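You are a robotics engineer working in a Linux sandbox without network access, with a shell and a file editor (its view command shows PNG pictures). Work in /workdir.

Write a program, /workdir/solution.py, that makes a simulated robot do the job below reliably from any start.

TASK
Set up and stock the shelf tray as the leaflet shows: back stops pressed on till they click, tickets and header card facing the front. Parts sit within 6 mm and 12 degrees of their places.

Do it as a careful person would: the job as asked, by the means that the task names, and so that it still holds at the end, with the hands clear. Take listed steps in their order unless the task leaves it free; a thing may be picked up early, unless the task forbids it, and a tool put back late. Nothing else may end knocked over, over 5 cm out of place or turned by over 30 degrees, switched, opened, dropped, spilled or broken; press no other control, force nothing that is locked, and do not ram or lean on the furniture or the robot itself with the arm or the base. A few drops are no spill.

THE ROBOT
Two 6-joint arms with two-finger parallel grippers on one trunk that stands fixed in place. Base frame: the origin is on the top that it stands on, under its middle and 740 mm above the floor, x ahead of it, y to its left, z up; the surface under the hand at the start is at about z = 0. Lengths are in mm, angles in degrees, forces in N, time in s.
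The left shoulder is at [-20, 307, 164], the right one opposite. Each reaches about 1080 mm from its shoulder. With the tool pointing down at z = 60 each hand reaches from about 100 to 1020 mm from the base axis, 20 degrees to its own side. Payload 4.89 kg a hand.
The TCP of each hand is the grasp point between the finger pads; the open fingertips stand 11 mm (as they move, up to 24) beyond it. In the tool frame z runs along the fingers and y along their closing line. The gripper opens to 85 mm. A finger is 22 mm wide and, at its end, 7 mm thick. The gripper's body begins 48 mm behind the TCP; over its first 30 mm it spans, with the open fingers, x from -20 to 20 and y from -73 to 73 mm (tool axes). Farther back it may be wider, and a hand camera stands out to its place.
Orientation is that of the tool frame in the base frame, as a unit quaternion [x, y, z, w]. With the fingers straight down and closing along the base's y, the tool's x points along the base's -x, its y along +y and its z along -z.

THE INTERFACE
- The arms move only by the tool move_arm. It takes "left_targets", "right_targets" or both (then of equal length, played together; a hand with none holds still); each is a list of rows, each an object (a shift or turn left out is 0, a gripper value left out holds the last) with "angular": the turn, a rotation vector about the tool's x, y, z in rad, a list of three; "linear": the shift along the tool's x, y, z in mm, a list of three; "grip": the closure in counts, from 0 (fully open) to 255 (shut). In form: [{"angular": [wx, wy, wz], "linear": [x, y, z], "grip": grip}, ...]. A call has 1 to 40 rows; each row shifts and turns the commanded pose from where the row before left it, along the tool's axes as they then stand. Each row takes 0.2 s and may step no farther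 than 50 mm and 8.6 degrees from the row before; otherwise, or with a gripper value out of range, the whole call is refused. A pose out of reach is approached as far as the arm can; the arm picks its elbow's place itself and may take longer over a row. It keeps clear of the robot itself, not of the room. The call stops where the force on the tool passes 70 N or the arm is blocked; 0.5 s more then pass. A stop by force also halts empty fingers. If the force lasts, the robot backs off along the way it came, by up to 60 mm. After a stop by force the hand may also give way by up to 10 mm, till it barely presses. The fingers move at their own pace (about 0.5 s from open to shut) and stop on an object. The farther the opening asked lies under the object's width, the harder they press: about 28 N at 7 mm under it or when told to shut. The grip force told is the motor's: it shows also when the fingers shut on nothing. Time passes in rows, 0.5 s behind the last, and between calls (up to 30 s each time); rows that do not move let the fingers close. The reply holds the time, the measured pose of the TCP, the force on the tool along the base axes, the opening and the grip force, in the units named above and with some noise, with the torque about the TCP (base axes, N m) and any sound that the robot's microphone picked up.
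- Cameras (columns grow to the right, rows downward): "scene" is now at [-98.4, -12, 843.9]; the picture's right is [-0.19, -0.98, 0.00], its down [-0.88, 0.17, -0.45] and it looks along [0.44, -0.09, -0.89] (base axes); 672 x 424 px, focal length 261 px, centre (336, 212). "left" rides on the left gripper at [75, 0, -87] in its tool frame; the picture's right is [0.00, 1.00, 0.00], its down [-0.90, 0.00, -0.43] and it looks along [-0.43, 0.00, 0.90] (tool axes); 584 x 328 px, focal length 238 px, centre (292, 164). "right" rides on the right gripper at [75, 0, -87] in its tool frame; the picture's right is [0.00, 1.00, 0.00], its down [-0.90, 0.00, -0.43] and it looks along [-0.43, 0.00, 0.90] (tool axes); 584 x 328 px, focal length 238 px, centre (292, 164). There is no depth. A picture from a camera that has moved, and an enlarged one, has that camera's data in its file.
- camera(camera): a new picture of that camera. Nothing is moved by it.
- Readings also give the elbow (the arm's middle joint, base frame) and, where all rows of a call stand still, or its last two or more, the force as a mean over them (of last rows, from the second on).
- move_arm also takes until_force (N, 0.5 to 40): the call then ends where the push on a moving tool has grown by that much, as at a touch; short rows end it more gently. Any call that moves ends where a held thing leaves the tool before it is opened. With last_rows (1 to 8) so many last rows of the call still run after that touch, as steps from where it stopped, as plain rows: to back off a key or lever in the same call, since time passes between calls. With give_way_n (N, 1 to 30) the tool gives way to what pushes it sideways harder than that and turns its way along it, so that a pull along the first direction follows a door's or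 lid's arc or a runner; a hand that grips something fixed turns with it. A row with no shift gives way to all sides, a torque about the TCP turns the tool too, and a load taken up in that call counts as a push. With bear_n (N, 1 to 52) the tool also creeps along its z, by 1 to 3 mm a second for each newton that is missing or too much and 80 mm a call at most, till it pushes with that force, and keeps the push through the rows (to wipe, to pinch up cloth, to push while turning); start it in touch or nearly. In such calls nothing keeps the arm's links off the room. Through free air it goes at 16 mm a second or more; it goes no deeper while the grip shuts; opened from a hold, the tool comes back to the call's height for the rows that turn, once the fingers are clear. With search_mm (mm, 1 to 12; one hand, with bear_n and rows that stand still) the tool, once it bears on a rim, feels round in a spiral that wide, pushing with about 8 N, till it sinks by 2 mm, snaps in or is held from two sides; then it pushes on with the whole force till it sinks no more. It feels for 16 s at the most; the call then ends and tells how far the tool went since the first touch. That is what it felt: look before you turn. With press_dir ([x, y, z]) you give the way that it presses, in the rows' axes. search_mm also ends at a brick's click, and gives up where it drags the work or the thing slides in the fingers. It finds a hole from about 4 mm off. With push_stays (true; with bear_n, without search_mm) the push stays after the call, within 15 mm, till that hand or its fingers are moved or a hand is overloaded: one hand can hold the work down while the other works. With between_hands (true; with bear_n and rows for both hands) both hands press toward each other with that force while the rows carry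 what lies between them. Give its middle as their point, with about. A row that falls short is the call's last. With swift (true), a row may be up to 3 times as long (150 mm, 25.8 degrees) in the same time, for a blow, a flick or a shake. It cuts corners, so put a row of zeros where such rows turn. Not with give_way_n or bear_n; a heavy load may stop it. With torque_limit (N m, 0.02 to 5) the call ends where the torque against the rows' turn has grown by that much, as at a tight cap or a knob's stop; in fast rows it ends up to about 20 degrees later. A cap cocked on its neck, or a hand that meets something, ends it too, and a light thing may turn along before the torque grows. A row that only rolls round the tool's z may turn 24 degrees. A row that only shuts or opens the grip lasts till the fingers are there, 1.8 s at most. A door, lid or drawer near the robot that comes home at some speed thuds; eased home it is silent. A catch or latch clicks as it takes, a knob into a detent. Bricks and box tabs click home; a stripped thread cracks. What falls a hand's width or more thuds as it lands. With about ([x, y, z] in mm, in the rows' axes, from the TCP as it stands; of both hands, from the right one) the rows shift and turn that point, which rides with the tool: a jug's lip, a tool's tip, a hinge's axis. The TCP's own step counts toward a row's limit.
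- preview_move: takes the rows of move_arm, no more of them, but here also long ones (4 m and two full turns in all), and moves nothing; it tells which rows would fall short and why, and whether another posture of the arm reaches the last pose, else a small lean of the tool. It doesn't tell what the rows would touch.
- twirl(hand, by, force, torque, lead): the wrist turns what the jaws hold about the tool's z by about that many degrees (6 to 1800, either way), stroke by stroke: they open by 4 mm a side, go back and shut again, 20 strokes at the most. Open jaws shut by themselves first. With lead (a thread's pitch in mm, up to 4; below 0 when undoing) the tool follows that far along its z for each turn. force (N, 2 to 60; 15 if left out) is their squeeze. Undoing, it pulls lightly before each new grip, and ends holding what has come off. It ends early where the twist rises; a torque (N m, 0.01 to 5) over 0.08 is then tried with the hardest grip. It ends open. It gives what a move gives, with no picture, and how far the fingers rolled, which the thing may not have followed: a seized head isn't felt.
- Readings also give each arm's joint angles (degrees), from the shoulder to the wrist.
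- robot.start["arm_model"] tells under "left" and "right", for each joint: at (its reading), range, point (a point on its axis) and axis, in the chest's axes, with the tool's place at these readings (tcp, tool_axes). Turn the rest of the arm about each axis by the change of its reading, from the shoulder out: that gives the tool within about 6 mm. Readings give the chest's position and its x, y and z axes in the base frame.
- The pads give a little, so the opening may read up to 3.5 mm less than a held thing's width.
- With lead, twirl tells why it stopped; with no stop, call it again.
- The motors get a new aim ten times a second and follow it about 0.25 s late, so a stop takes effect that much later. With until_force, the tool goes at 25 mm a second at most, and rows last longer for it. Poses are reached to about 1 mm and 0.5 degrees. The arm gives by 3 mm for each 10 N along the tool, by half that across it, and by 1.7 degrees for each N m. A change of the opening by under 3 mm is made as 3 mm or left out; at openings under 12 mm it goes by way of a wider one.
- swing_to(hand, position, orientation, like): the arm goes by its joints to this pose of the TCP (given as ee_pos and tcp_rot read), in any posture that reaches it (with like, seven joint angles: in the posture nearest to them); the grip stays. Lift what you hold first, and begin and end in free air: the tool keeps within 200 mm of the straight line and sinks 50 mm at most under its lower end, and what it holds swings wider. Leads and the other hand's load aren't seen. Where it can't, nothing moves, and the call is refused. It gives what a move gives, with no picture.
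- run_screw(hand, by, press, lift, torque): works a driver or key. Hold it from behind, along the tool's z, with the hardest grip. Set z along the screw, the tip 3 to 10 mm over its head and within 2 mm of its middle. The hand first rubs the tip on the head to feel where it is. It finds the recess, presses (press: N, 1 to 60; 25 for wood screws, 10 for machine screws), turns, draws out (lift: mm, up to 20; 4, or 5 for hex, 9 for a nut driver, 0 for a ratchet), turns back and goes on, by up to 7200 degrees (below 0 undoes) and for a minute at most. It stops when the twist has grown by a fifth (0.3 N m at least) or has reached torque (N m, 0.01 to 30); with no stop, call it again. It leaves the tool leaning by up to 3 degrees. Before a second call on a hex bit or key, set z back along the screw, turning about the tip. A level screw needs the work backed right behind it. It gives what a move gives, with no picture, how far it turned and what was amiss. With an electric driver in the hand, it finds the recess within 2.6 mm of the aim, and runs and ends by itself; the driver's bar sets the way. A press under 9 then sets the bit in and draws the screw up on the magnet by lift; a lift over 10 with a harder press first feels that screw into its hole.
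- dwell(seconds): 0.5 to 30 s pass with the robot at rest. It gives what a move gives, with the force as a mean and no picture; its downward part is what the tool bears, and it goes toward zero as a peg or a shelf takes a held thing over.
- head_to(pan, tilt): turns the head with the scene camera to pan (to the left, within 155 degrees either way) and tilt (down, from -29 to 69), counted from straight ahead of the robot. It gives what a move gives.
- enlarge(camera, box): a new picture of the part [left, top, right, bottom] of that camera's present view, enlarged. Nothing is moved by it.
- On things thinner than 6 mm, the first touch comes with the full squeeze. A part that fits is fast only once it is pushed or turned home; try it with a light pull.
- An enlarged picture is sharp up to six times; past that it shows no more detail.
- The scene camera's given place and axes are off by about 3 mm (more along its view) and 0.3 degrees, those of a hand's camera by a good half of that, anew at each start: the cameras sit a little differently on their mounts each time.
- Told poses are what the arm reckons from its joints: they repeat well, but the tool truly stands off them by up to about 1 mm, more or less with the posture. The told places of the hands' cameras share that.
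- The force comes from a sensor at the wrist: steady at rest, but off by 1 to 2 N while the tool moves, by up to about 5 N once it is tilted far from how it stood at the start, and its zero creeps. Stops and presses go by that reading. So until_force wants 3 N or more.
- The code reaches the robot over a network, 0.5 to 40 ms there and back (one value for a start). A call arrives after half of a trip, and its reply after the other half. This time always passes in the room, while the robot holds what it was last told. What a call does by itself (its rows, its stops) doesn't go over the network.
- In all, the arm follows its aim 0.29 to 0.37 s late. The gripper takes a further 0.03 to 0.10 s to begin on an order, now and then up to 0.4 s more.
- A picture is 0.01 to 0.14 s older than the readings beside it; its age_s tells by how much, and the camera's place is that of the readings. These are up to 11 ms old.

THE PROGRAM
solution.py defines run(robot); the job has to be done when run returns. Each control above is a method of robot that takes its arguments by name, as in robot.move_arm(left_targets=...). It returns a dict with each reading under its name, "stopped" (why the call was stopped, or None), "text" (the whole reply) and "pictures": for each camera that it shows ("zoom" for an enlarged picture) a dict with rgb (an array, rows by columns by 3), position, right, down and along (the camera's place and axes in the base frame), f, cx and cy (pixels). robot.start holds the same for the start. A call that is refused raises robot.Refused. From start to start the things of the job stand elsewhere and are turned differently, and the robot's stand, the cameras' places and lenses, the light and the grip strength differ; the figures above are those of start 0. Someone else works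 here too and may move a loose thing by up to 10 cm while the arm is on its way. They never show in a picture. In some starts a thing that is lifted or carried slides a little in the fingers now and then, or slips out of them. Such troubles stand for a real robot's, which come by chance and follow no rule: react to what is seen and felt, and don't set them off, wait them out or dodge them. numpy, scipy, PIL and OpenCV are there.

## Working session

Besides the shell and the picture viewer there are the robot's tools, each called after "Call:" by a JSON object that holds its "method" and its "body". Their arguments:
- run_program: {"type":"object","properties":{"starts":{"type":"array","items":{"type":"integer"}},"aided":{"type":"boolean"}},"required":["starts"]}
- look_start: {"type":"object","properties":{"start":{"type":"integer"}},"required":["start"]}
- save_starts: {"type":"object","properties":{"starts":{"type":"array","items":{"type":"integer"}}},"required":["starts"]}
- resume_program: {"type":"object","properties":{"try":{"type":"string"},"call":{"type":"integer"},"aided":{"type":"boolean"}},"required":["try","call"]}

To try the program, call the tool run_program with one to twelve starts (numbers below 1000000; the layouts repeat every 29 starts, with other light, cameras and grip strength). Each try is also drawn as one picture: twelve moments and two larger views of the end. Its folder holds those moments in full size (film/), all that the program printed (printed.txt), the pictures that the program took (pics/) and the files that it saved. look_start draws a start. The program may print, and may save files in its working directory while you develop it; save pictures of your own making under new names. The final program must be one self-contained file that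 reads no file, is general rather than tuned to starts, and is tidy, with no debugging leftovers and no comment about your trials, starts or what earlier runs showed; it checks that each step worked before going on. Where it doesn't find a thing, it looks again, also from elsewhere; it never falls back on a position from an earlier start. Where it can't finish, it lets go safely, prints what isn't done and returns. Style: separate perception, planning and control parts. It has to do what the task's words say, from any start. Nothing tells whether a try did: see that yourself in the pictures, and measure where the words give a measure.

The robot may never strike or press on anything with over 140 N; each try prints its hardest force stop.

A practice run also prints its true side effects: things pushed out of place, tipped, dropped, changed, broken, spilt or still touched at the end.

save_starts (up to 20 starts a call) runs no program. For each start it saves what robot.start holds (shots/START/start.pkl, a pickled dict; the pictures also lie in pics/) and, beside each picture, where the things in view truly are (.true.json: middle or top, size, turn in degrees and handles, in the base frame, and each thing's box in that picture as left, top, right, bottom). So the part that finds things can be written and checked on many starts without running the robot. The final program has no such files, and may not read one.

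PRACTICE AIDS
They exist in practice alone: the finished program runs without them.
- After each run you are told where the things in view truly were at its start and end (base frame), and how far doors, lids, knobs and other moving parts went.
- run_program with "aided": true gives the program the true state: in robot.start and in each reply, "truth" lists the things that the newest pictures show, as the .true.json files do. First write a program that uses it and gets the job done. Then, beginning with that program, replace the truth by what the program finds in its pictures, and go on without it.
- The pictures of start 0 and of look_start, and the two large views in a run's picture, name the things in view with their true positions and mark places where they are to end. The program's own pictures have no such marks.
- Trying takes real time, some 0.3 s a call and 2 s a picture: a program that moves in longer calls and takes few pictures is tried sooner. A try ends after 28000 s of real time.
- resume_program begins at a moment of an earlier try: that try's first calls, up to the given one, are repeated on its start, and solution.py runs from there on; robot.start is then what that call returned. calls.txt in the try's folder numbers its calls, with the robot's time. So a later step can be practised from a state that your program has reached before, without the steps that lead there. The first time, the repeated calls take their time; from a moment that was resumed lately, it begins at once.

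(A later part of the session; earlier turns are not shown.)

```bash
cd /workdir; cat dev/src/h_job.py
```

```text
# =====================================================================================
# THE JOB
# =====================================================================================

def side_view(part, degrees, back):
    """The point, height, turns and field for a look at a part in this direction, aimed so far in front of it."""
    point = part.position - apply(turn(Z, degrees), back * X)
    return point, 110 + 2 * part.position[2], [degrees], part.boxes.grown(18).corners()


class Rig:
    """The arms and cameras in the room: gets about and keeps the world up to date."""

    def __init__(self, robot):
        readings = dict(robot.start)
        self.arms = {side: Arm(robot, side, readings) for side in SIDES}
        self.cameras = Cameras(robot, self.arms)
        self.world = None
        self.barred = []        # poses of a hand that have failed
        self.stalls = []        # places that a hand didn't get past
        self.sightings = {}     # the plate's pose as each hand sees it

    def planner(self):
        return Planner(self.world, {side: arm.posture for side, arm in self.arms.items()}, self.barred, self.stalls)

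    def follow(self, arm, legs, gap=None):
        """Goes along a route. Where the arm stalls it backs off, and that place and that end are not tried again."""
        hold = arm.hold
        try:
            arm.follow(legs, gap)
        except Setback:
            if legs and arm.hold is hold:
                self.barred.append((arm.side, legs[-1][-1]))
                self.stalls.append((arm.side, arm.tool[:3, 3]))
                arm.retrace(legs, STALL_RADIUS + 30)
            raise

    def travel(self, side, tool, rests=None, gap=None):
        """Brings a hand to a pose, and first the other arm to one of the rests, or to any that leaves room."""
        arm, idle, planner = self.arms[side], self.arms[other(side)], self.planner()
        goal = Posture.reaching(side, tool)
        rests = (rests or planner.rests_beside([goal], arm.hand) or [idle.posture]) if goal else []
        for rest in sorted(rests, key=lambda rest: abs(rest.joints[0] - idle.posture.joints[0])):
            there = np.abs(rest.joints - idle.posture.joints).max() < 3
            aside = [] if there else planner.route(idle.posture, rest, idle.hand, arm.posture, arm.hand)
            legs = None if aside is None else planner.route(arm.posture, goal, arm.hand, rest, idle.hand)
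            if legs is not None:
                self.follow(idle, aside)
                self.follow(arm, legs, gap)
                return
        self.barred.append((side, tool))
        raise Setback(f"there is no way for the {side} arm")

    def look_from(self, side, point, height, turns, around=None):
        """Pictures of a point by a hand's camera, with the hand turned in these ways as far as it can be."""
        arm, planner, views = self.arms[side], self.planner(), []
        postures = filter(None, (planner.outlook(side, point, height, degrees) for degrees in turns))
        now = arm.posture.joints[5]
        for posture in sorted(postures, key=lambda posture: -posture.joints[5] * now):
            with contextlib.suppress(Setback):
                self.travel(side, posture.tool, gap=None if arm.hold else OPEN)
                views.append(self.cameras.take(side, around))
        return views

    def look_at(self, point, height, turns, around=None):
        """The same by the nearer free hand, and by the other one if that gets less than half of the pictures."""
        views = []
        for side in sorted(SIDES, key=lambda side: (bool(self.arms[side].hold), np.linalg.norm(base_of(side) - point))):
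            if 2 * len(views) < len(turns):
                views += self.look_from(side, point, height, turns, around)
        return views

    def scene_views(self):
        tiles = [Boxes.spanning((x - 220, x + 220, y - 250, y + 250, 0, 0)) for x in (150, 550) for y in (-450, 0, 450)]
        return [self.cameras.take("scene")] + [self.cameras.take("scene", tile.corners()) for tile in tiles]

    def survey(self):
        """Looks from on high without panning a shoulder, then from nearer by, and finds all things."""
        views = []
        for side, arm in self.arms.items():
            arm.move_by(80 * Z)
            for roll in sorted((-120, 0, 120), key=lambda roll: -roll * arm.posture.joints[5]):
                arm.follow([[p.tool for p in swing(arm.posture, upright(side, arm.posture.joints[0], roll))]])
                views.append(self.cameras.take(side))
        views = self.scene_views() + views
        self.world = World(table_spans(views))
        take_stock(views, self.world)
        for side in SIDES:
            outward = 1 if side == "left" else -1
            middle = self.world.table[1].mean()
            for x, y, turns in ((430, 120, (0,)), (400, 400, (0,)), (180, 300, (180,))):
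                views += self.look_from(side, (x, middle + outward * y), 400, turns)
        self.world = World(table_spans(views))
        take_stock(views, self.world)
        self.hunt(views)

    def hunt(self, views):
        """Looks from ever new places for what is missing on the table."""
        (near, _), (right, left) = self.world.table
        places = [(x, y, 0) for y in np.linspace(right + 250, left - 250, 4) for x in (near + 180, 500)]
        for place, degrees in zip(places + places, itertools.cycle((90, 270, 180))):
            if all(thing.kind is STOCK_BOX for thing in self.world.missing):
                return
            views += self.look_at(place, 300, [degrees])
            take_stock(views, self.world)

    def calibrate(self, side):
        """Learns how a hand's camera sits, from pictures of the plate with the hand turned."""
        plate = self.world.plate
        views = self.look_from(side, plate.position, 230, (0, 180)) + self.look_from(side, plate.position, 130, (90, 270))
        result = calibrate(views, plate.pose, self.world.obstacles(plate))
        if result:
            self.cameras.lenses[side].error, self.sightings[side] = result
            self.world.move(plate, self.sightings[side])

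    def measure(self, views, thing, reach):
        """Brings a thing's pose up to date; tells whether the views bear it out."""
        fit = refine(views, self.world, thing, reach)
        if fit.support > 0.3:
            self.world.move(thing, fit.pose)
        return fit.support > 0.3

    def measure_round(self, views, part, distance):
        """Measures what stands on the table round a part, and looks for what has gone from there."""
        for thing in self.world.things:
            if (thing is not part and not thing.carrier and thing.kind is not LEAFLET
                    and thing.boxes.distance(part.position[None])[0] < distance and not self.measure(views, thing, 6)):
                seen = presence(views, self.world, thing)
                if seen.share < 0 and seen.looks > 0.3:
                    self.world.lose(thing)

    def look_round(self, point):
        """Pictures of the table round a point, from all sides."""
        area = Boxes.spanning(centred(450, 450, 0)).at(shift(*point[:2]))
        return self.look_at(point, 220, (0, 120, 240)), self.cameras.take("scene", area.corners())

    def find_again(self, thing):
        """Looks for a thing round the place where it last was, then all over the table."""
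        world = self.world
        world.lose(thing)
        near, far = self.look_round(thing.position)
        if thing.kind in PARTS:
            self.measure_round(near, thing, 160)
            self.pin_down(near + [far], thing)
        take_stock(near + [far], world)
        self.hunt(near + [far])

    def pin_down(self, views, part):
        """Looks closely at the places where a lost part may be."""
        for pose in likely_poses(views, self.world, part)[:3]:
            close = self.look_at(pose[:3, 3], 170, (60, 180, 300), part.kind.shape.boxes.grown(20).at(pose).corners())
            spot, support = fit_fallen(close, self.world, part, pose)
            if support > 0.35:
                stayed = spot.slot and spot.slot is part.slot
                vars(part).update(vars(spot), found=True, doubtful=part.doubtful if stayed else part.kind in PRINTS)
                return
        part.carrier, part.slot, part.doubtful = None, None, part.kind in PRINTS

    def read_print(self, part):
        """Looks at a part from one side after the other, till its print tells which way round it is."""
        facing, views, votes = heading(part.pose), [], 0
        for turned, back in ((90, 90), (-90, 90), (90, 0), (-90, 0), (45, 60), (-135, 60)):
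            new = self.look_at(*side_view(part, facing + turned, back))
            if new and self.measure(views + new, part, 7):
                views += new
                votes = orient_by_print(views, self.world, part)
            if votes >= (2 if part.kind.has_front else 1):
                break
        if not views:
            self.find_again(part)
        elif part.carrier is self.world.plate:
            seats = (part.carrier.pose @ part.slot.seat @ flip for flip in FLIPS)
            part.pose = min(seats, key=lambda seat: difference(seat, part.pose)[1])
        part.doubtful = not views or not votes and part.kind.has_front and not part.slot


# Where a part is tried in its slot, along and across, from where that seems to be.
TRIALS = sorted(itertools.product(both_signs((0, 1.8, 3.6, 5.4)), both_signs((0, 1.8, 3.6))),
                key=lambda offset: np.hypot(offset[0], 1.4 * offset[1]))[:21] + [(0, 0)]


class Job(Rig):
    """Carries the parts to their places, step by step."""

    def face_views(self, side, part):
        """A picture of a long upright part from one of its sides; from above, its ends don't show well."""
        for turned in (90, -90) if part.kind.is_long and part.pose[2, 2] > 0.9 else ():
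            views = self.look_from(side, *side_view(part, heading(part.pose) + turned, 90))
            if views:
                return views
        return []

    def size_up(self, carry, earlier):
        """From over the part, measures it and its neighbours, and sees that the hand can still come down."""
        part, pick, world = carry.part, carry.pick, self.world
        self.measure_round([self.cameras.take(pick.side)], part, 110)
        views = [self.cameras.take(pick.side, part.boxes.grown(18).corners())]
        seen = (part.found and refine(views, world, part, 7).support > 0.3 and self.measure(earlier + views, part, 7)
                and presence(views, world, part))
        if not seen or seen.share < 0.2 and seen.looks > 0.05:
            self.retry(pick, part if part.found else part.carrier)
            raise Setback(f"the {part.name} wasn't where it had been")
        if not self.planner().approach(pick.side, part, pick.grasp):
            raise Setback(f"there is no room for the fingers at the {part.name}")

    def retry(self, reach, thing):
        """Finds a thing again after a failure; if it was where it was thought to be, that reach is at fault."""
        before = thing.position
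        self.find_again(thing)
        if np.linalg.norm(thing.position - before) < 3:
            self.barred.append((reach.side, reach.tool))

    def pick(self, carry):
        arm, part, grasp, way = self.arms[carry.pick.side], carry.part, carry.pick.grasp, carry.pick.way
        views = self.face_views(arm.side, part)
        self.travel(arm.side, along(way, 90) @ carry.pick.tool, carry.pick.rests, grasp.opening)
        self.size_up(carry, views)
        try:
            self.grip(arm, part, grasp, way)
        except Setback:
            arm.set_gap(grasp.opening)
            arm.move_by(60 * way, 8)
            self.retry(carry.pick, part)
            raise
        arm.move_by(carry.pick.lift, 8)

    def grip(self, arm, part, grasp, way):
        """Feels its way down to a part and shuts the fingers. For a low grasp, it first feels for the ground."""
        tool = part.pose @ grasp.tool
        growth = (fingertip(grasp.width) - fingertip(grasp.opening)) * -(tool[:3, 2] @ way)
        if arm.feel(along(way, growth + 8 if grasp.low else 0) @ tool, way, 6):
            raise Setback(f"the fingers met something beside the {part.name}")
        if grasp.low:
            touched = arm.feel(along(way, -growth - 3) @ tool, way, 4, 1.5)
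            arm.go(along(way, growth + 0.6) @ arm.aim if touched else tool)
        arm.take_hold(part, grasp)

    def hand_over(self, carry):
        giver, taker, part, grasp = self.arms[carry.pick.side], self.arms[carry.put.side], carry.part, carry.put.grasp
        self.travel(giver.side, carry.meeting @ inverse(giver.hold.pose))
        tool = part.pose @ grasp.tool
        self.travel(taker.side, tool @ shift(z=-120), [giver.posture], grasp.opening)
        try:
            if taker.feel(tool, -tool[:3, 2], 6):
                raise Setback(f"the fingers met something beside the {part.name}")
            taker.take_hold(part, grasp)
        except Setback:
            self.barred.append((taker.side, tool))
            taker.set_gap(grasp.opening)
            taker.go(tool @ shift(z=-120))
            raise
        giver.let_go()
        giver.go(giver.aim @ shift(z=-120))

    def touch(self, arm, pose, above, force):
        """Lowers the held part to a pose from this far above it; tells how far short of it it ends."""
        tool = pose @ inverse(arm.hold.pose)
        height = (arm.aim - tool)[2, 3]
        if height < above + 3:
            arm.move_by((above + 4 - height) * Z, 8)
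        if not arm.feel(shift(z=above) @ tool, Z, 6):
            arm.aim = arm.tool
            arm.feel(shift(z=-3 - 0.3 * force) @ tool, Z, force, 1.2)
        return (arm.tool - tool)[2, 3]

    def feel_slide(self, arm, spot, most):
        """Sets the part on its slot's rim. That tells how far it has slid in the fingers, and levels a long one."""
        force = 18 if arm.hold.part.kind.is_long else 5
        slid = self.touch(arm, spot.pose @ shift(0, -4.5, spot.slot.rim), most + 2, force)
        arm.hold.pose = arm.hold.pose @ shift(z=-max(slid, 0))

    def lower(self, arm, spot):
        """Feels the held part down onto its spot, firmly enough for a slot's lead-in to guide it."""
        part, rim = arm.hold.part, spot.slot.rim if spot.slot else 0
        near, force = (2.5 if part.kind.is_long else 4, 10) if rim else (9 if spot.carrier else 25, 5)
        short = self.touch(arm, spot.pose, rim + 12, force)
        for count, offset in enumerate(TRIALS):
            if short < near:
                return
            if rim and (count in (0, 9) or short < rim - 4):
                self.feel_slide(arm, spot, short)
            short = self.touch(arm, spot.pose @ shift(*offset), max(rim, short) + 3, force)
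        # Without a rim, a part that ends a little short wherever it is tried has slid in the fingers.
        if short >= (near if rim else max(near, 15)):
            part.doubtful = True
            arm.move_by(60 * Z, 10)
            raise Setback(f"the {part.name} didn't go into its place")

    def press(self, arm):
        """Pushes straight down on a back stop; tells whether it has clicked."""
        if not arm.clicked:
            arm.feel(shift(z=-14) @ arm.aim, Z, 36, 1.0)
            arm.play([arm.aim])
        return arm.clicked

    def press_on_top(self, arm, part):
        """The same with the shut fingertips."""
        top = shift(*apply(part.pose, part.kind.height / 2 * Z)) @ turn(Z, heading(arm.aim) + 90) @ DOWN
        self.travel(arm.side, shift(z=fingertip(0) + 25) @ top, gap=0)
        arm.feel(shift(z=fingertip(0) - 4) @ top, Z, 5, 1.5)
        self.press(arm)
        arm.move_by(80 * Z, 15)

    def take_aim(self, carry):
        """From over a slot, measures where it is. A hand's load hides much, so its earlier sighting counts for more."""
        side, spot, carrier, world = carry.put.side, carry.spot, carry.spot.carrier, self.world
        seat, views = inverse(carrier.pose) @ spot.pose, [self.cameras.take(side)]
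        fit = refine(views, world, carrier, 5)
        if fit.support < 0.3:
            self.retry(carry.put, carrier)
            raise Setback(f"the {carrier.name} wasn't where it had been")
        if carrier is world.plate and side in self.sightings:
            world.move(carrier, self.sightings[side])
            unmoved = refine(views, world, carrier, 1.5)
            if unmoved.support > fit.support - 0.08:
                fit.pose = between(carrier.pose, unmoved.pose, 0.3)
        world.move(carrier, fit.pose)
        spot.pose = carrier.pose @ seat

    def put(self, carry):
        arm, part, spot = self.arms[carry.put.side], carry.part, carry.spot
        over = shift(z=TRAVEL_HEIGHT + 2 - arm.hand.at(carry.put.tool).corners()[..., 2].min())
        self.travel(arm.side, over @ carry.put.tool, carry.put.rests)
        if spot.carrier:
            self.take_aim(carry)
        arm.clicked = False
        self.lower(arm, spot)
        snaps = part.kind is STOP and spot.carrier
        if snaps:
            self.press(arm)
        arm.let_go()
        vars(part).update(vars(spot), found=True, doubtful=part.doubtful or part.kind.has_front)
        arm.move_by(80 * Z, 15)
        if snaps and not arm.clicked:
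            self.press_on_top(arm, part)
        if snaps and not arm.clicked:
            part.carrier, part.slot, part.found = None, None, False
            raise Setback(f"the {part.name} didn't click")

    def carry_out(self, carry):
        if not carry.part.hold:
            if not self.planner().passable(carry):
                self.barred.append((carry.pick.side, carry.pick.tool))
                raise Setback(f"there is no way on with the {carry.part.name}")
            self.pick(carry)
        if carry.meeting is not None:
            self.hand_over(carry)
        self.put(carry)

    def draw_tray_clear(self):
        """Pulls the empty tray a little away from the mast, where that is needed."""
        carry = self.world.plate.found and self.planner().tray_pull()
        if not carry:
            return
        arm = self.arms[carry.pick.side]
        with contextlib.suppress(Setback):
            self.pick(carry)
        if arm.hold:
            arm.let_go()
            carry.part.found = True
            arm.move_by(80 * Z, 15)

    def inspect(self, slots):
        """Looks at the parts in these slots with each hand, from front and back; tells whether all is well."""
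        world, plate, views = self.world, self.world.plate, []
        for side, turns in zip(SIDES, ((50, 230), (130, 310))):
            own = self.look_from(side, plate.position, 200, heading(plate.pose) + np.array(turns))
            if self.measure(own, plate, 4):
                self.sightings[side] = plate.pose
            views += own
        shown = registered(views, world)
        if views and not shown:
            self.find_again(plate)
            return False
        for part in [part for part in world.riders(plate) if part.slot in slots]:
            fit = fit_seated(shown, world, part)
            if fit.count > 40 and fit.support < 0.26:
                self.find_again(part)
            elif fit.count > 40:
                part.pose = fit.pose
        return not world.open_slots(slots)

    def prepare(self, kind):
        """Finds what is lost, calibrates what can be by now, and looks at the parts of this kind that are in doubt."""
        for thing in self.world.missing:
            if not thing.found and thing.position.any() and thing.kind is not STOCK_BOX:
                self.find_again(thing)
        for side in SIDES:
            if self.world.plate.found and not self.cameras.lenses[side].error.any() and not self.arms[side].hold:
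                self.calibrate(side)
        for part in self.world.things:
            if part.kind is kind and part.doubtful and kind in PRINTS:
                self.read_print(part)
            elif part.kind is kind:
                part.doubtful = False

    def do_step(self, slots):
        """Fills the slots of one step of the leaflet; tells whether that has worked."""
        for _ in range(12 + 5 * len(slots)):
            try:
                self.prepare(slots[0].kind)
                empty = self.world.open_slots(slots)
                if not empty:
                    # A back stop's click has told that it is home.
                    if slots[0].kind is STOP or self.inspect(slots):
                        return True
                    continue
                carry = self.world.plate.found and self.planner().next_carry(empty)
                if carry:
                    self.carry_out(carry)
                elif self.barred:
                    self.barred, self.stalls = [], []
                else:
                    break
            except Setback as setback:
                print(f"Setback: {setback}.")
        return False

    def let_go_safely(self):
        for arm in self.arms.values():
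            with contextlib.suppress(Setback):
                carry = arm.hold and self.planner().set_down(arm.hold.part)
                if carry:
                    self.put(carry)
            with contextlib.suppress(Setback):
                if arm.hold:
                    arm.feel(shift(z=-arm.aim[2, 3]) @ arm.aim, Z, 5)
                    arm.let_go()
                    arm.move_by(100 * Z)

    def run(self):
        self.survey()
        with contextlib.suppress(Setback):
            self.draw_tray_clear()
        steps = [list(slots) for _, slots in itertools.groupby(PLATE.slots, lambda slot: slot.kind)]
        unsecured = [slot for slot in PLATE.slots if slot.kind in (CARTON, TICKET, HEADER)]
        if all(self.do_step(slots) for slots in steps) and not self.inspect(unsecured):
            all(self.do_step(slots) for slots in steps if self.world.open_slots(slots))
        self.let_go_safely()
        undone = [Thing(slot.kind, slot.colour).name for slot in self.world.open_slots(PLATE.slots)]
        print("Not in place: " + ", ".join(undone) if undone else "The tray is set up and stocked.")


def run(robot):
    Job(robot).run()
```

```bash
cd /workdir; cat dev/src/g_control.py; sed -n 1,12p dev/src/f_plan.py
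```

```text
# =====================================================================================
# CONTROL
# =====================================================================================

class Setback(Exception):
    """A step didn't work; the job looks again and goes on from what it finds."""


def paced(poses, step, angle=7.0):
    """Row by row along a way, starting and ending softly."""
    lengths = [max(d / step, a / angle, 1e-6) for d, a in map(difference, poses, poses[1:])]
    marks = np.concatenate([[0], np.cumsum(lengths)])
    for count in itertools.count(1):
        speeds = np.minimum(1, np.minimum(np.arange(count) + 1, count - np.arange(count)) / 3)
        if speeds.sum() >= marks[-1]:
            break
    spots = np.interp(np.cumsum(speeds) / speeds.sum() * marks[-1], marks, np.arange(len(poses)))
    starts = np.minimum(spots.astype(int), len(poses) - 2)
    return [between(poses[i], poses[i + 1], spot - i) for i, spot in zip(starts, spots)]


@dataclass(eq=False)
class Hold:
    side: str
    part: Thing
    grasp: Grasp
    pose: np.ndarray        # of the part, in the tool's frame


class Arm:
    """One arm and its gripper. Rows are steps from the commanded pose, so that is kept track of."""

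    def __init__(self, robot, side, readings):
        self.robot, self.side, self.readings = robot, side, readings
        self.aim, self.hold, self.clicked = self.tool, None, False

    def reading(self, name):
        return self.readings[f"{self.side}_{name}"]

    @property
    def tool(self):
        return frame(Rotation.from_quat(self.reading("tcp_rot")).as_matrix(), self.reading("ee_pos"))

    @property
    def posture(self):
        return Posture(self.side, np.delete(self.reading("joint angles"), 2))

    @property
    def gap(self):
        return self.reading("finger_gap")

    @property
    def hand(self):
        """The gripper's boxes with what it holds, in the tool's frame."""
        held = [self.hold.part.kind.shape.boxes.at(self.hold.pose)] if self.hold else []
        return Boxes.joined([gripper(round(self.gap))] + held)

    def grips(self, width):
        return max(width - 4, 2) < self.gap < width + 2.5 and self.reading("grasp_force") > 4

    def play(self, poses, gap=None, **options):
        """One row for each pose, with the fingers set in the last ones; tells why it was stopped."""
        steps = [inverse(a) @ b for a, b in zip([self.aim] + poses, poses)]
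        rows = [{"linear": step[:3, 3].tolist(), "angular": rotation_vector(step).tolist()} for step in steps]
        if gap is not None:
            rows[-3:][0]["grip"] = int(np.clip(round(3 * (OPEN - gap)), 0, 255))
        for first in range(0, len(rows), 40):
            self.readings.update(self.robot.move_arm(**{f"{self.side}_targets": rows[first:first + 40]}, **options))
            self.clicked |= any(sound in self.readings["text"] for sound in ("snap", "click"))
            if self.readings["stopped"]:
                break
        self.aim = self.tool if self.readings["stopped"] else poses[-1]
        if self.hold:
            self.hold.part.pose = self.tool @ self.hold.pose
            if not self.grips(self.hold.grasp.width):
                raise Setback(f"the {self.forget_hold().part.name} slipped out of the fingers")
        return self.readings["stopped"]

    def settle(self):
        """In free air the tool stands on its aim, so what lies between them is partly a wrong belief."""
        distance, degrees = difference(self.aim, self.tool)
        aim = between(self.aim, self.tool, 0.15 if degrees < 1.2 else 1.0)
        aim[:3, 3] = between(self.aim, self.tool, 1 - 0.5 / max(distance, 1.0))[:3, 3]
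        self.aim = aim

    def follow(self, legs, gap=None, step=40.0):
        """Goes along the legs of a route, through free air."""
        poses = [self.aim]
        for leg in legs:
            poses += paced([poses[-1]] + leg[1:], step)
        if not legs and gap is None:
            return
        stopped = self.play(poses[1:] or poses, gap)
        missed = difference(self.tool, poses[-1])[0] > 15
        self.settle()
        if stopped or missed:
            raise Setback(f"the {self.side} arm didn't get through: {stopped or 'it fell short'}")

    def retrace(self, legs, distance):
        """Goes back along a route from where the arm stands, till it is so far from there."""
        way = [pose for leg in legs for pose in leg]
        apart = [difference(pose, self.tool)[0] for pose in way]
        here = int(np.argmin(apart))
        back = next((i for i in range(here, 0, -1) if apart[i] > distance), 0)
        self.follow([[self.aim] + way[back:here + 1][::-1]])

    def go(self, tool, step=25.0):
        self.follow([[self.aim, tool]], step=step)

    def move_by(self, offset, step=20.0):
        self.go(shift(*offset) @ self.aim, step)

    def feel(self, tool, way, force, step=5.0):
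        """Goes to the line that leads out from a pose, then along it to the pose; tells whether it met something."""
        out = (self.aim - tool)[:3, 3] @ way
        poses = paced([self.aim, along(way, out) @ tool], 10.0, 4.0)
        poses += [along(way, rest) @ tool for rest in np.linspace(out, 0, min(int(abs(out) / step), 32) + 2)[1:]]
        met = self.play(poses, until_force=force) is not None
        if not met and difference(self.tool, tool)[0] > 8:
            met, self.aim = True, self.tool
        on_line = along(way, (self.tool - tool)[:3, 3] @ way) @ tool
        if met and max(difference(on_line, self.tool)) < 2.5:
            self.aim = on_line
        return met

    def set_gap(self, gap):
        self.play([self.aim], gap)

    def take_hold(self, part, grasp):
        """Shuts the fingers, which centres and squares the part between them."""
        off = inverse(part.pose @ grasp.tool) @ self.tool
        self.set_gap(grasp.squeeze)
        if not self.grips(grasp.width):
            raise Setback(f"the fingers didn't get hold of the {part.name}")
        off = shift(off[0, 3], 0, off[2, 3]) @ turn(Y, np.degrees(rotation_vector(off)[1]))
        self.hold = part.hold = Hold(self.side, part, grasp, inverse(grasp.tool @ off))
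        part.carrier, part.slot, part.found = None, None, False

    def forget_hold(self):
        hold, self.hold = self.hold, None
        if hold.part.hold is hold:
            hold.part.hold = None
        return hold

    def let_go(self):
        self.set_gap(self.forget_hold().grasp.release)


class Cameras:
    """Takes pictures, and knows for each what the robot itself hides."""

    def __init__(self, robot, arms):
        self.robot, self.arms = robot, arms
        self.whole = dict(robot.start["pictures"])
        self.lenses = {"scene": Lens(0.25), "left": Lens(), "right": Lens()}

    def view_of(self, name, picture):
        arms = self.arms.values()
        return View(picture, self.lenses[name], Boxes.joined([MAST_FOOT] + [arm.hand.at(arm.tool) for arm in arms]),
                    Balls.joined([MAST] + [arm.posture.links for arm in arms]))

    def take(self, name, around=None):
        """A picture, enlarged round the given points if these lie close together."""
        whole = self.whole[name]
        size = np.array(whole["rgb"].shape[1::-1])
        if around is not None:
            pose = self.arms[name].tool @ CAMERA_MOUNT if name in SIDES else camera_pose(whole)
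            local = apply(inverse(pose), np.reshape(around, (-1, 3)))
            pixels = np.clip(local[:, :2] / np.maximum(local[:, 2:], 1) * whole["f"] + size / 2, 0, size)
            span = size * np.clip((np.ptp(pixels, axis=0) / size).max(), 0.2, 1)
            if span[0] < 0.85 * size[0]:
                corner = np.clip((pixels.min(0) + pixels.max(0) - span) / 2, 0, size - span)
                box = [int(value) for value in (*corner, *(corner + span))]
                return self.view_of(name, self.robot.enlarge(camera=name, box=box)["pictures"]["zoom"])
        self.whole[name] = self.robot.camera(camera=name)["pictures"][name]
        view = self.view_of(name, self.whole[name])
        view.balance()
        return view


def own_slack(posture, hand):
    """By how much an arm with its load keeps clear of itself and the trunk; below zero it doesn't."""
    links, root, hand = posture.links, posture.hull[posture.ROOT], hand.at(posture.tool)
    load = hand[len(OPEN_HAND):]
    return min(root.clearance(links[posture.WRIST]) - 8, root.clearance(hand) - 7, links[posture.FOREARM].clearance(hand) - 15,
               TRUNK.clearance(hand) - 18, TRUNK.clearance(posture.hull) - 11, load.clearance(TURRETS) - 3)


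def slack(posture, hand, obstacles, margin):
    """The same, also for the room."""
```

```bash
cd /workdir; grep -n "met something" runs/035_start103/trace.txt | head -3; wc -l runs/035_start103/trace.txt; n=$(grep -n "met something" runs/035_start103/trace.txt | head -1 | cut -d: -f1); sed -n "$((n-14)),$((n+22))p" runs/035_start103/trace.txt | cut -c1-230
```

```text
117:Setback: the fingers met something beside the back stop.
135:Setback: the fingers met something beside the back stop.
153:Setback: the fingers met something beside the back stop.
406 runs/035_start103/trace.txt
   fit measure<size_up<pick<carry_out back stop [124.1 333.   36. ] 48.58 moved [-0.1 -0.5] -0.6 sup 0.64 177 [0.1 0.1 0.5]
   presence size_up<pick<carry_out back stop 1.00/0.70
#89 t280 l feel<grip<pick<carry_out [135.2, 322.6, 72.2] F[-1.8, -1.0, 1.0] T[0.05, -0.23, -0.13] g57.0/0.1  
#90 t281 l set_gap<pick<carry_out [135.2, 322.5, 72.3] F[-1.6, -1.0, 1.0] T[0.06, -0.22, -0.12] g57.0/0.0  
#91 t283 l move_by<pick<carry_out [164.1, 298.8, 118.1] F[-1.6, 0.1, 0.1] T[-0.03, -0.13, -0.05] g57.4/0.0  
#92 t289 l travel<look_from<look_at<look_round<find_again<retry<pick [216.4, 342.3, 219.0] F[-0.7, 0.3, 0.1] T[-0.03, -0.11, -0.01] g85.1/0.1  
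#94 t295 l travel<look_from<look_at<look_round<find_again<retry<pick [57.2, 272.0, 260.0] F[-0.7, -0.5, -0.2] T[0.07, -0.1, 0.01] g85.1/0.0  
#96 t299 l travel<look_from<look_at<look_round<find_again<retry<pick [160.0, 234.6, 220.3] F[-0.8, 0.0, 0.5] T[-0.02, -0.11, 0.02] g85.1/0.1  
   fit measure<measure_round<find_again<retry<pick<carry_out divider holder [331.1 253.7   0. ] -179.48 moved [-1.  -0.8] -0.1 sup 0.33 1292 [0.28 0.19 0.22]
   search back stop [124. 334.  36.] 46 1.00/1.37
#99 t303 l travel<look_from<look_at<pin_down<find_again<retry<pick [168.6, 288.7, 209.5] F[-0.2, 0.0, 0.5] T[-0.01, -0.05, 0.01] g85.1/0.0  
#101 t307 l travel<look_from<look_at<pin_down<find_again<retry<pick [115.0, 230.8, 210.1] F[0.3, -0.3, 0.0] T[0.03, 0.05, 0.01] g85.1/0.1  
#103 t312 l travel<look_from<look_at<pin_down<find_again<retry<pick [107.6, 265.6, 210.1] F[-0.4, -0.3, 0.0] T[0.03, -0.06, 0.05] g85.1/0.1  
   fallen back stop 3 [124.4 333.7  36. ] up [ 0. -0.  1.] head 49 None sup 0.54
Setback: the fingers met something beside the back stop.
== CARRY (after #104) back stop left left cost 17.5 from [124. 334.  36.] to [510. 550.  36.] 0 None grasp [ 0. -9. 30.] [ 0.    0.64 -0.77] 43.6
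#105 t322 l travel<pick<carry_out [175.4, 289.9, 135.0] F[-1.9, -0.8, 0.6] T[0.02, -0.22, -0.13] g55.9/0.0  
   fit size_up<pick<carry_out back stop [124.  333.2  36. ] 49.55 moved [-0.6  0. ] 0.1 sup 0.52 177 [0.13 0.25 1.2 ]
   fit measure<size_up<pick<carry_out back stop [124.  333.2  36. ] 49.55 moved [-0.6  0. ] 0.1 sup 0.52 177 [0.13 0.25 1.2 ]
   presence size_up<pick<carry_out back stop 0.98/0.23
#108 t327 l feel<grip<pick<carry_out [135.9, 322.6, 74.8] F[-2.0, -0.7, 0.8] T[0.03, -0.26, -0.13] g55.9/0.0  
#109 t328 l set_gap<pick<carry_out [135.9, 322.6, 74.8] F[-2.1, -0.7, 0.9] T[0.02, -0.27, -0.14] g55.9/0.1  
#110 t330 l move_by<pick<carry_out [165.2, 297.7, 120.1] F[-1.9, -0.8, 0.2] T[0.05, -0.16, -0.15] g55.9/0.0  
#111 t333 l travel<look_from<look_at<look_round<find_again<retry<pick [160.0, 234.8, 219.2] F[-0.4, 0.5, -0.2] T[-0.09, -0.06, 0.01] g85.1/0.1  
#113 t338 l travel<look_from<look_at<look_round<find_again<retry<pick [57.0, 272.1, 259.7] F[0.0, 0.2, -0.6] T[-0.04, -0.03, 0.01] g85.1/0.0  
#115 t345 l travel<look_from<look_at<look_round<find_again<retry<pick [215.9, 342.4, 220.3] F[-0.6, 0.0, 0.3] T[-0.01, -0.07, 0.01] g85.1/0.0  
   fit measure<measure_round<find_again<retry<pick<carry_out divider holder [331.2 253.5   0. ] -179.46 moved [-0.1  0.1] 0.0 sup 0.33 1281 [0.27 0.19 0.22]
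   search back stop [124. 334.  36.] -131 1.00/1.26
#118 t351 l travel<look_from<look_at<pin_down<find_again<retry<pick [114.8, 279.1, 249.5] F[-1.1, -0.4, 0.2] T[0.05, -0.15, 0.01] g85.1/0.0  
#120 t356 l travel<look_from<look_at<pin_down<find_again<retry<pick [114.7, 230.3, 210.0] F[-0.8, -0.1, 0.1] T[0.0, -0.1, -0.01] g85.1/0.0  
#122 t360 l travel<look_from<look_at<pin_down<find_again<retry<pick [168.5, 289.1, 209.9] F[-1.2, -1.1, 0.2] T[0.14, -0.19, 0.0] g85.1/0.0  
   fallen back stop 3 [124.4 333.5  36. ] up [ 0. -0.  1.] head 50 None sup 0.55
Setback: the fingers met something beside the back stop.
== CARRY (after #123) back stop left left cost 16.5 from [124. 333.  36.] to [450. 490.  36.] 120 None grasp [ 0. -9. 30.] [ 0.    0.64 -0.77] 43.6
#124 t376 l travel<pick<carry_out [174.6, 290.0, 135.6] F[-1.6, -0.9, 0.3] T[0.06, -0.16, -0.11] g55.9/0.0  
   fit size_up<pick<carry_out back stop [124.4 332.9  36. ] 48.7 moved [-0.4 -0.4] -1.0 sup 0.66 177 [0.1  0.1  0.48]
   fit measure<size_up<pick<carry_out back stop [124.4 332.9  36. ] 48.7 moved [-0.4 -0.4] -1.0 sup 0.66 177 [0.1  0.1  0.48]
```

```bash
cd /workdir; cat dev/src/f_grasp.py; grep -n "TURRETS" -B2 -A3 dev/src/c_body.py
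```

```text
# =====================================================================================
# PLANNING. A part goes to its place in one carry, or by way of a spot where it is taken anew.
# =====================================================================================

TRAVEL_MARGIN = 18.0        # between the hand with its load and the room, on the way
TRAVEL_HEIGHT = 100.0       # of their lowest point, on the way
GRASP_MARGIN = 1.0          # between the fingers and the neighbours of what they take
STALL_RADIUS = 70.0         # by which a hand keeps off a place that it didn't get past
SWEEPS = (1, 1, 0.7, 0.4, 0.4, 0.25)        # how much of the arm each joint moves
PAD = np.array([(x, 0.0, -z) for x in np.arange(-10.5, 11) for z in np.arange(0.5, 30)])    # from the fingertips


@dataclass(eq=False)
class Grasp:
    tool: np.ndarray        # in the part's frame
    width: float
    opening: float          # of the fingers on their way to the part
    cost: float
    final: bool = False     # fit for putting the part into the tray
    low: bool = False       # the fingertips go down to what the part lies on

    @property
    def squeeze(self):
        """The opening to ask for: thin parts are held by their faces with all force, others gently."""
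        return 0.0 if self.width < 10 else self.width - 3.5

    @property
    def release(self):
        return max(self.width + 6, 14)


def way_out(tool):
    """The steepest way up that runs along the pads."""
    return unit(Z - tool[2, 1] * tool[:3, 1])


def along(way, distance):
    return shift(*(way * distance))


def both_signs(values):
    return sorted({sign * value for value in values for sign in (-1, 1)})


def pinches(spot, closing, approach, width, cost, **flags):
    """The grasps whose fingertips end at the spot, coming along the approach."""
    for axis, (play, more) in itertools.product((closing, -closing), ((13, 0), (7, 3))):
        tool = frame(np.column_stack([np.cross(axis, approach), axis, approach]), spot)
        yield Grasp(tool @ shift(z=-fingertip(width)), width, min(max(width + play, 13), OPEN), cost + more, **flags)


# Closing axis, depth of the fingertips, offsets across, leans, cost, fit for the tray.
GRASP_STYLES = {
    STOP: [(Y, 28, (0,), (0, 15), 0, True), (Y, 28, (0,), (30, 45, 60), 2, False),
           (X, 28, (0,), (0, 20, 40, 60), 3, False)],
    DIVIDER: [(Y, 24, (14, 24, 34), (0, 15, 30, 45, 60), 0, True)],
    FENCE: [(Y, 18, (0,), (0, 15, 30), 0, True), (Y, 18, (LANE,), (0, 15), 5, True)],
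    CARTON: [(Y, 13.5, (0,), (0,), 0, True), (Y, 24, (0, 14), (0, 20, 40), 1, False),
             (X, 24, (0, 8), (0, 20, 40), 2, False)],
    TICKET: [(X, 16, (0,), (0, 5, 10, 20, 30, 40, 50, 55, 60), 0, True), (Y, 15, (0,), (0, 20, 40, 60), 4, False)],
    HEADER: [(Y, 28, (0,), (0, 15, 30, 45), 0, True)],
}


@functools.lru_cache(maxsize=None)
def top_grasps(kind):
    """Grasps on a part's top end."""
    grasps = []
    for closing, depth, offsets, leans, cost, final in GRASP_STYLES[kind]:
        width = 8.0 if kind is STOP and closing is Y else kind.shape.size @ closing
        for offset, lean in itertools.product(both_signs(offsets), both_signs(leans)):
            approach = apply(turn(closing, lean), -Z)
            height = kind.height / 2 - depth + 8 + 5.5 * abs(np.sin(np.radians(lean)))
            spot = offset * np.cross(closing, Z) + height * Z + 8 * approach
            grasps += pinches(spot, closing, approach, width,
                              cost + abs(lean) / 8 + (abs(offset) - offsets[0]) / 5, final=final)
    return grasps


def pinch_on(boxes, tips, closing):
    """Pads with their tips at this pose: the area that they would hold, its width, and where its middle lies."""
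    points = np.abs(boxes.local(apply(tips, PAD))) * (1 - closing)
    met = (points <= boxes.halves[:, None]).all(2)
    if not met.any():
        return 0, 0, 0
    ends = boxes[met.any(1)].corners() @ closing
    outermost = (ends.min(1) < ends.min() + 1, ends.max(1) > ends.max() - 1)
    return min(met[met.any(1)][rows].any(0).sum() for rows in outermost), np.ptp(ends), (ends.min() + ends.max()) / 2


def low_grasps(part):
    """Grasps on a part that lies anyhow: the pads' leading edge goes down beside it."""
    shape, up = part.kind.shape, part.pose[2, :3]
    for closing in (axis for axis in (X, Y, Z) if abs(up @ axis) < 0.87 and shape.size @ axis < 75):
        down = -unit(up - (up @ closing) * closing)
        level = np.cross(closing, down)
        for offset, lean in itertools.product(both_signs((0, 0.25, 0.5)), both_signs((0, 25, 45, 60))):
            ray = offset * (shape.corners @ level).max() * level + np.arange(-130, 130, 0.25)[:, None] * down
            ray = ray[shape.boxes.distance(ray) < 0.01]
            approach = apply(turn(closing, lean), down)
            axes = np.column_stack([np.cross(closing, approach), closing, approach])
            if not len(ray) or approach @ up > -0.42:
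                continue
            room = (apply(part.pose, ray[0])[2] - GRASP_MARGIN - 0.1) / -(down @ up)
            for depth in sorted({min(depth, room) for depth in (20, 9, 4.5, 2.9)}):
                spot = ray[0] + depth * down - 11 * np.sign(np.round(axes[:, 0] @ down, 3)) * axes[:, 0]
                area, width, middle = pinch_on(shape.boxes, frame(axes, spot), closing)
                if area >= 7:
                    cost = 3 + abs(lean) / 25 + 3 * abs(offset) + 12 / np.sqrt(area)
                    yield from pinches(spot + middle * closing, closing, approach, width, cost, low=depth < 5 or room < 20)


def grasps_on(part):
    """The grasps that come from above, cheapest first."""
    grasps = [grasp for grasp in top_grasps(part.kind) if (part.pose @ grasp.tool)[2, 2] < -0.45]
    if part.pose[2, 2] < 0.98:
        grasps += low_grasps(part)
    return sorted(grasps, key=lambda grasp: grasp.cost)


def share(one, other):
    """Whether two hands can come to these grasps and leave them, each while the other holds on."""
    return all(gripper(one.opening).at(one.tool @ shift(z=-a)).clearance(gripper(other.opening).at(other.tool @ shift(z=-b))) > 6
               for a, b in ((0, 0), (0, 25), (0, 50), (25, 0), (50, 0)))


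def loaded(part, grasp):
    """The hand's boxes with the part in it."""
    return Boxes.joined([gripper(grasp.width), part.kind.shape.boxes.at(inverse(grasp.tool))])


def lying_ways(kind):
    """The poses in which a part stays on the bare table, with each of its like faces down."""
    return [rest @ flip for rest in kind.rests for flip in (frame(), turn(Z, 180))]
62-MAST_FOOT = Boxes.spanning((-105, 73, -25, 25, 88, 109), (-48, 48, -48, 48, 0, 60), (-35, 35, -35, 35, 60, 88))
63-# Round each arm's column, a held part meets the shoulder joint farther out than its visible housing.
64:TURRETS = Boxes.joined(Boxes.spanning(centred(208, 56, 148)).at(shift(*base_of(side)) @ turn(Z, degrees))
65-                       for side in SIDES for degrees in range(0, 180, 30))
66-
67-
```

```bash
cd /workdir; cat dev/feas.py; cat dev/allfeas.sh; cat dev/lib.py | head -80
```

```text
from lib import *
def table_of(s):
    st=start(s);v=View(st['pictures']['scene'],Lens(),*robot_of(st));v.balance();return table_spans([v])
def world_of(s):
    th=merged([json.load(open(f'/workdir/shots/{s}/pics/000_{c}.true.json'))['things'] for c in ('scene','left','right')])
    t=table_of(s); left=round((t[1,1]-700)/50)*50+700 if t[1,1]<880 else 900
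    if left<t[1,0]+1380: left=min(900,round((t[1,0]+1400)/50)*50)
    w=World(np.array([(-50,850),(left-1400,left)],float))
    for t in th:
        k,c=NAMES[t['name']];T=true_pose(t)
        if k in (PLATE,LEAFLET,STOP,CARTON): w.move(next(x for x in w.missing if x.kind is k and x.colour==c),T)
    for H in HOLDERS:
        k=H.slots[0].kind;ts=[t for t in th if NAMES[t['name']][0] is k];h=next(x for x in w.kit if x.kind is H)
        if not ts: continue
        c=np.mean([t['centre'] for t in ts],0) if len(ts)==len(H.slots) else next((t['centre'] for t in ts if 'green' in t['name']),ts[0]['centre'])
        w.move(h,shift(*c[:2])@turn(Z,ts[0]['yaw']));left=list(k.colours)
        if len(ts)<len(H.slots):
            st=start(s);V=[View(st['pictures'][c],Lens(),*robot_of(st)) for c in ('scene','left','right')];[v.balance() for v in V];best=[]
            for q in H.slots:
                w.move(h,true_pose(ts[0])@inverse(q.seat))
                if all(min(np.linalg.norm(r.position-t['centre']) for r in w.riders(h))<8 for t in ts):
                    f=presence(V,w,h);best.append((f.share*f.looks-9*(h.boxes.clearance(w.obstacles(h,*w.riders(h)))<0),h.pose))
            w.move(h,max(best,key=lambda b:b[0])[1])
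        for r in w.riders(h):
            t=min(ts,key=lambda t:np.linalg.norm(r.position-t['centre']));r.doubtful=False
            r.colour=NAMES[t['name']][1] if np.linalg.norm(r.position-t['centre'])<10 else None
        for r in w.riders(h):
            r.colour=r.colour or next((c for c in k.colours if all(x.colour!=c for x in w.riders(h))),k.colours[0])
    return w
if __name__=='__main__':
  for s in eval(sys.argv[1]):
    w=world_of(s);st=start(s);now={h:upright(h,Posture(h,joints_of(st,h)).joints[0]) for h in SIDES};out=[];t0=time.time()
    P=Planner(w,now);head=f"{s} wall{w.table[1,1]:.0f} {[np.round(P.pans[h]).astype(int).tolist() for h in SIDES]}"
    cy=P.tray_pull()
    if cy: out.append(f'pull{cy.pick.side[0]}{cy.pick.lift[:2].round()}'); w.move(w.plate,cy.spot.pose)
    for kind,slots in itertools.groupby(PLATE.slots,lambda q:q.kind):
        slots=list(slots);txt=''
        for n in range(12):
            empty=[q for q in slots if not w.sitting_in(q) and any(p.kind is kind and p.colour==q.colour for p in w.loose_parts)]
            if not empty: break
            P=Planner(w,now);cy=P.next_carry(empty)
            if cy is None:
                slot=empty[0];p=next(p for p in w.loose_parts if p.kind is kind and p.colour==slot.colour);txt+=f'FAIL({p.name}@{p.position[:2].round()})';p.pose,p.carrier,p.slot=w.plate.pose@slot.seat,w.plate,slot;continue
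            if not P.passable(cy): txt+='X'
            p=cy.part;a,b=(Posture.reaching(r.side,shift(z=40)@r.tool) for r in (cy.pick,cy.put))
            r=cy.meeting is not None or next((r for r in (P.route(a,b,loaded(p,cy.pick.grasp),q,OPEN_HAND,p) for q in cy.put.rests) if r),None)
            txt+=f"{cy.pick.side[0]}{'H' if cy.meeting is not None else ''}{cy.cost:.0f}"+('!' if r is None else '+' if r is not True and len(r)>3 else '')+('' if cy.spot.carrier is w.plate else '>')
            now[b.side]=b;now[other(b.side)]=min(cy.put.rests,key=lambda q:abs(q.joints[0]-now[q.side].joints[0]))
            vars(p).update(vars(cy.spot))
        out.append(txt)
        if len(sys.argv)>2: print(txt,{h:(now[h].joints[0].round(),np.round(P.pans[h]).tolist()) for h in SIDES},f"{time.time()-t0:.0f}s",flush=True)
    print(head,' '.join(out),f'{time.time()-t0:.0f}s',flush=True)
#!/bin/bash
export OMP_NUM_THREADS=1 OPENBLAS_NUM_THREADS=1; cd /workdir/dev
echo ${@:-$(seq 0 28)} | tr ' ' '\n' | xargs -P2 -I{} sh -c '(timeout 200 python3 feas.py "[{}]" 2>&1 || echo {} BROKE) | tail -1' | sort -n | sed -E 's/wall[0-9]+ \[\[.*\]\]//' | cut -c1-170
import glob,os
_D=os.path.dirname(os.path.abspath(__file__))
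exec(compile(''.join(open(f).read() for f in sorted(glob.glob(_D+'/src/*.py'))),'solution','exec'))
import pickle,json,time,sys
def start(s): return pickle.load(open(f'{_D}/../shots/{s}/start.pkl','rb'))
def truth(s):
    return json.load(open(f'{_D}/../shots/{s}/pics/000_scene.true.json'))['things']
def tool_of(r,h): return frame(Rotation.from_quat(r[h+'_tcp_rot']).as_matrix(),r[h+'_ee_pos'])
def joints_of(r,h): return np.delete(r[h+'_joint angles'],2)
from PIL import Image
def load_run(name):
    """log entries with pictures attached lazily"""
    d=f'{_D}/../runs/{name}'; R=pickle.load(open(d+'/log.pkl','rb'))
    files=sorted((f for f in glob.glob(d+'/pics/*.png') if not os.path.basename(f).startswith('000_')),key=lambda f:int(os.path.basename(f).split('_')[0]))
    P=[e for e in R['log'] if 'pic' in e]
    if len(files)==len(P):
        for e,f in zip(P,files): e['file']=f
    else:
        for e,f in zip(P,files): e['file']=f
        print('picture count differs',len(files),len(P))
    R['pics']=P
    return R
def pic(e):
    p=dict(e['pic']); p['rgb']=np.array(Image.open(e['file']).convert('RGB')); return p
def robot_of(st):
    P=[Posture(h,joints_of(st,h)) for h in SIDES]
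    return Boxes.joined([MAST_FOOT]+[gripper(round(st[h+'_finger_gap'])).at(tool_of(st,h)) for h in SIDES]), Balls.joined([MAST]+[p.links for p in P])
NAMES={'back stop':(STOP,'orange'),'lane divider':(DIVIDER,'grey'),'front fence':(FENCE,'grey'),'mini liner carton':(CARTON,'purple'),'cotton swab carton':(CARTON,'green'),'fabric plaster carton':(CARTON,'red'),'header card':(HEADER,'teal'),**{c+' price ticket':(TICKET,c) for c in COLOURS},
 'shelf tray plate':(PLATE,'grey'),'shelf tray leaflet':(LEAFLET,'grey'),'ticket card box':(STOCK_BOX,'yellow'),'card holder':(HOLDERS[0],'wood'),'divider holder':(HOLDERS[1],'wood'),'fence holder':(HOLDERS[2],'wood'),'ticket holder':(HOLDERS[3],'wood')}
def true_pose(t):
    T=shift(*t['centre'])@turn(Z,t['yaw'])@turn(X,t['tilt'])
    if NAMES[t['name']][0] in (PLATE,LEAFLET,STOCK_BOX)+HOLDERS: T[2,3]=0
    return T
def merged(lists):
    th=[]
    for t in (t for l in lists for t in l):
        if t['name'] in NAMES and not any(u['name']==t['name'] and np.linalg.norm(np.array(u['centre'])-t['centre'])<20 for u in th): th.append(t)
    return th
def compare(world,th,quiet=False):
    out=[];worst=0
    for t in th:
        k,c=NAMES[t['name']];T=true_pose(t)
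        m=min((x for x in world.things if x.kind is k and x.colour==c),key=lambda x:np.linalg.norm(x.pose[:3,3]-T[:3,3]),default=None)
        if m is None: out.append(f'MISS {c} {k.name}');continue
        d=np.linalg.norm(m.pose[:3,3]-T[:3,3]); a=min(difference(m.pose@turn(Z,f),T)[1] for f in ((0,) if k in (PLATE,LEAFLET) else (0,180)))
        if d>5 or a>5 or not quiet: out.append(f"{'BAD ' if d>8 or a>8 else ''}{m.name.replace(' ','_')}:{d:.0f}/{a:.0f}")
    return ' '.join(out)
def draw(view,things,scale=1):
    im=cv2.resize(view.rgb,None,fx=scale,fy=scale,interpolation=cv2.INTER_CUBIC).copy()
    for t in things:
        for body in t.kind.shape.bodies:
            for a,b,_,_ in convex_edges(body):
                p,s=view.project(apply(t.pose,[a,b]))
                if s.min()>0.02 and np.abs(p).max()<5000: cv2.line(im,tuple((p[0]*scale*4-2).astype(int)),tuple((p[1]*scale*4-2).astype(int)),(0,255,255),1,cv2.LINE_AA,2)
    return im
def views_of(R,entries,errors=False):
    L={c:Lens(0.25 if c=='scene' else 1.0,R['errors'][c] if errors else np.zeros(6)) for c in ('scene','left','right')}
    for e in R['pics']:
        if e['pic']['f']<345 and ('survey' in e['tag'] or 'calib' in e['tag']): View(pic(e),L[e['side']],*robot_of(e['state'])).balance()
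    return [View(pic(e),L[e['side']],*robot_of(e['state'])) for e in entries]
PAL=dict(table=(90,60,40),wood=(230,170,60),grey=(220,220,220),orange=(255,110,0),red=(255,0,40),purple=(160,60,255),green=(0,220,0),teal=(0,200,220),yellow=(255,255,0))
def classes(v): return sum(v.member([c])[...,None]*np.array(PAL[c]) for c in PAINTS).astype(np.uint8)
def world_from(sn):
    w=World(sn['table'])
    for t,(k,c,p,ci,si,f,d) in zip(w.kit,sn['kit']):
        t.colour,t.pose,t.found,t.doubtful=c,p.copy(),f,d;t.carrier=None if ci is None else w.kit[ci];t.slot=None if ci is None else t.carrier.kind.slots[si]
    return w
def view_at(e,sn=None):
    sn=sn or e['world'];B,A=robot_of(e['state']);w=world_from(sn)
    if e['world']: B=Boxes.joined([B]+[w.kit[i].kind.shape.boxes.at(tool_of(e['state'],h)@p) for h,(i,p) in e['world']['holds'].items()])
    return View(pic(e),Lens(*sn['lenses'][e['side']]),B,A)
```

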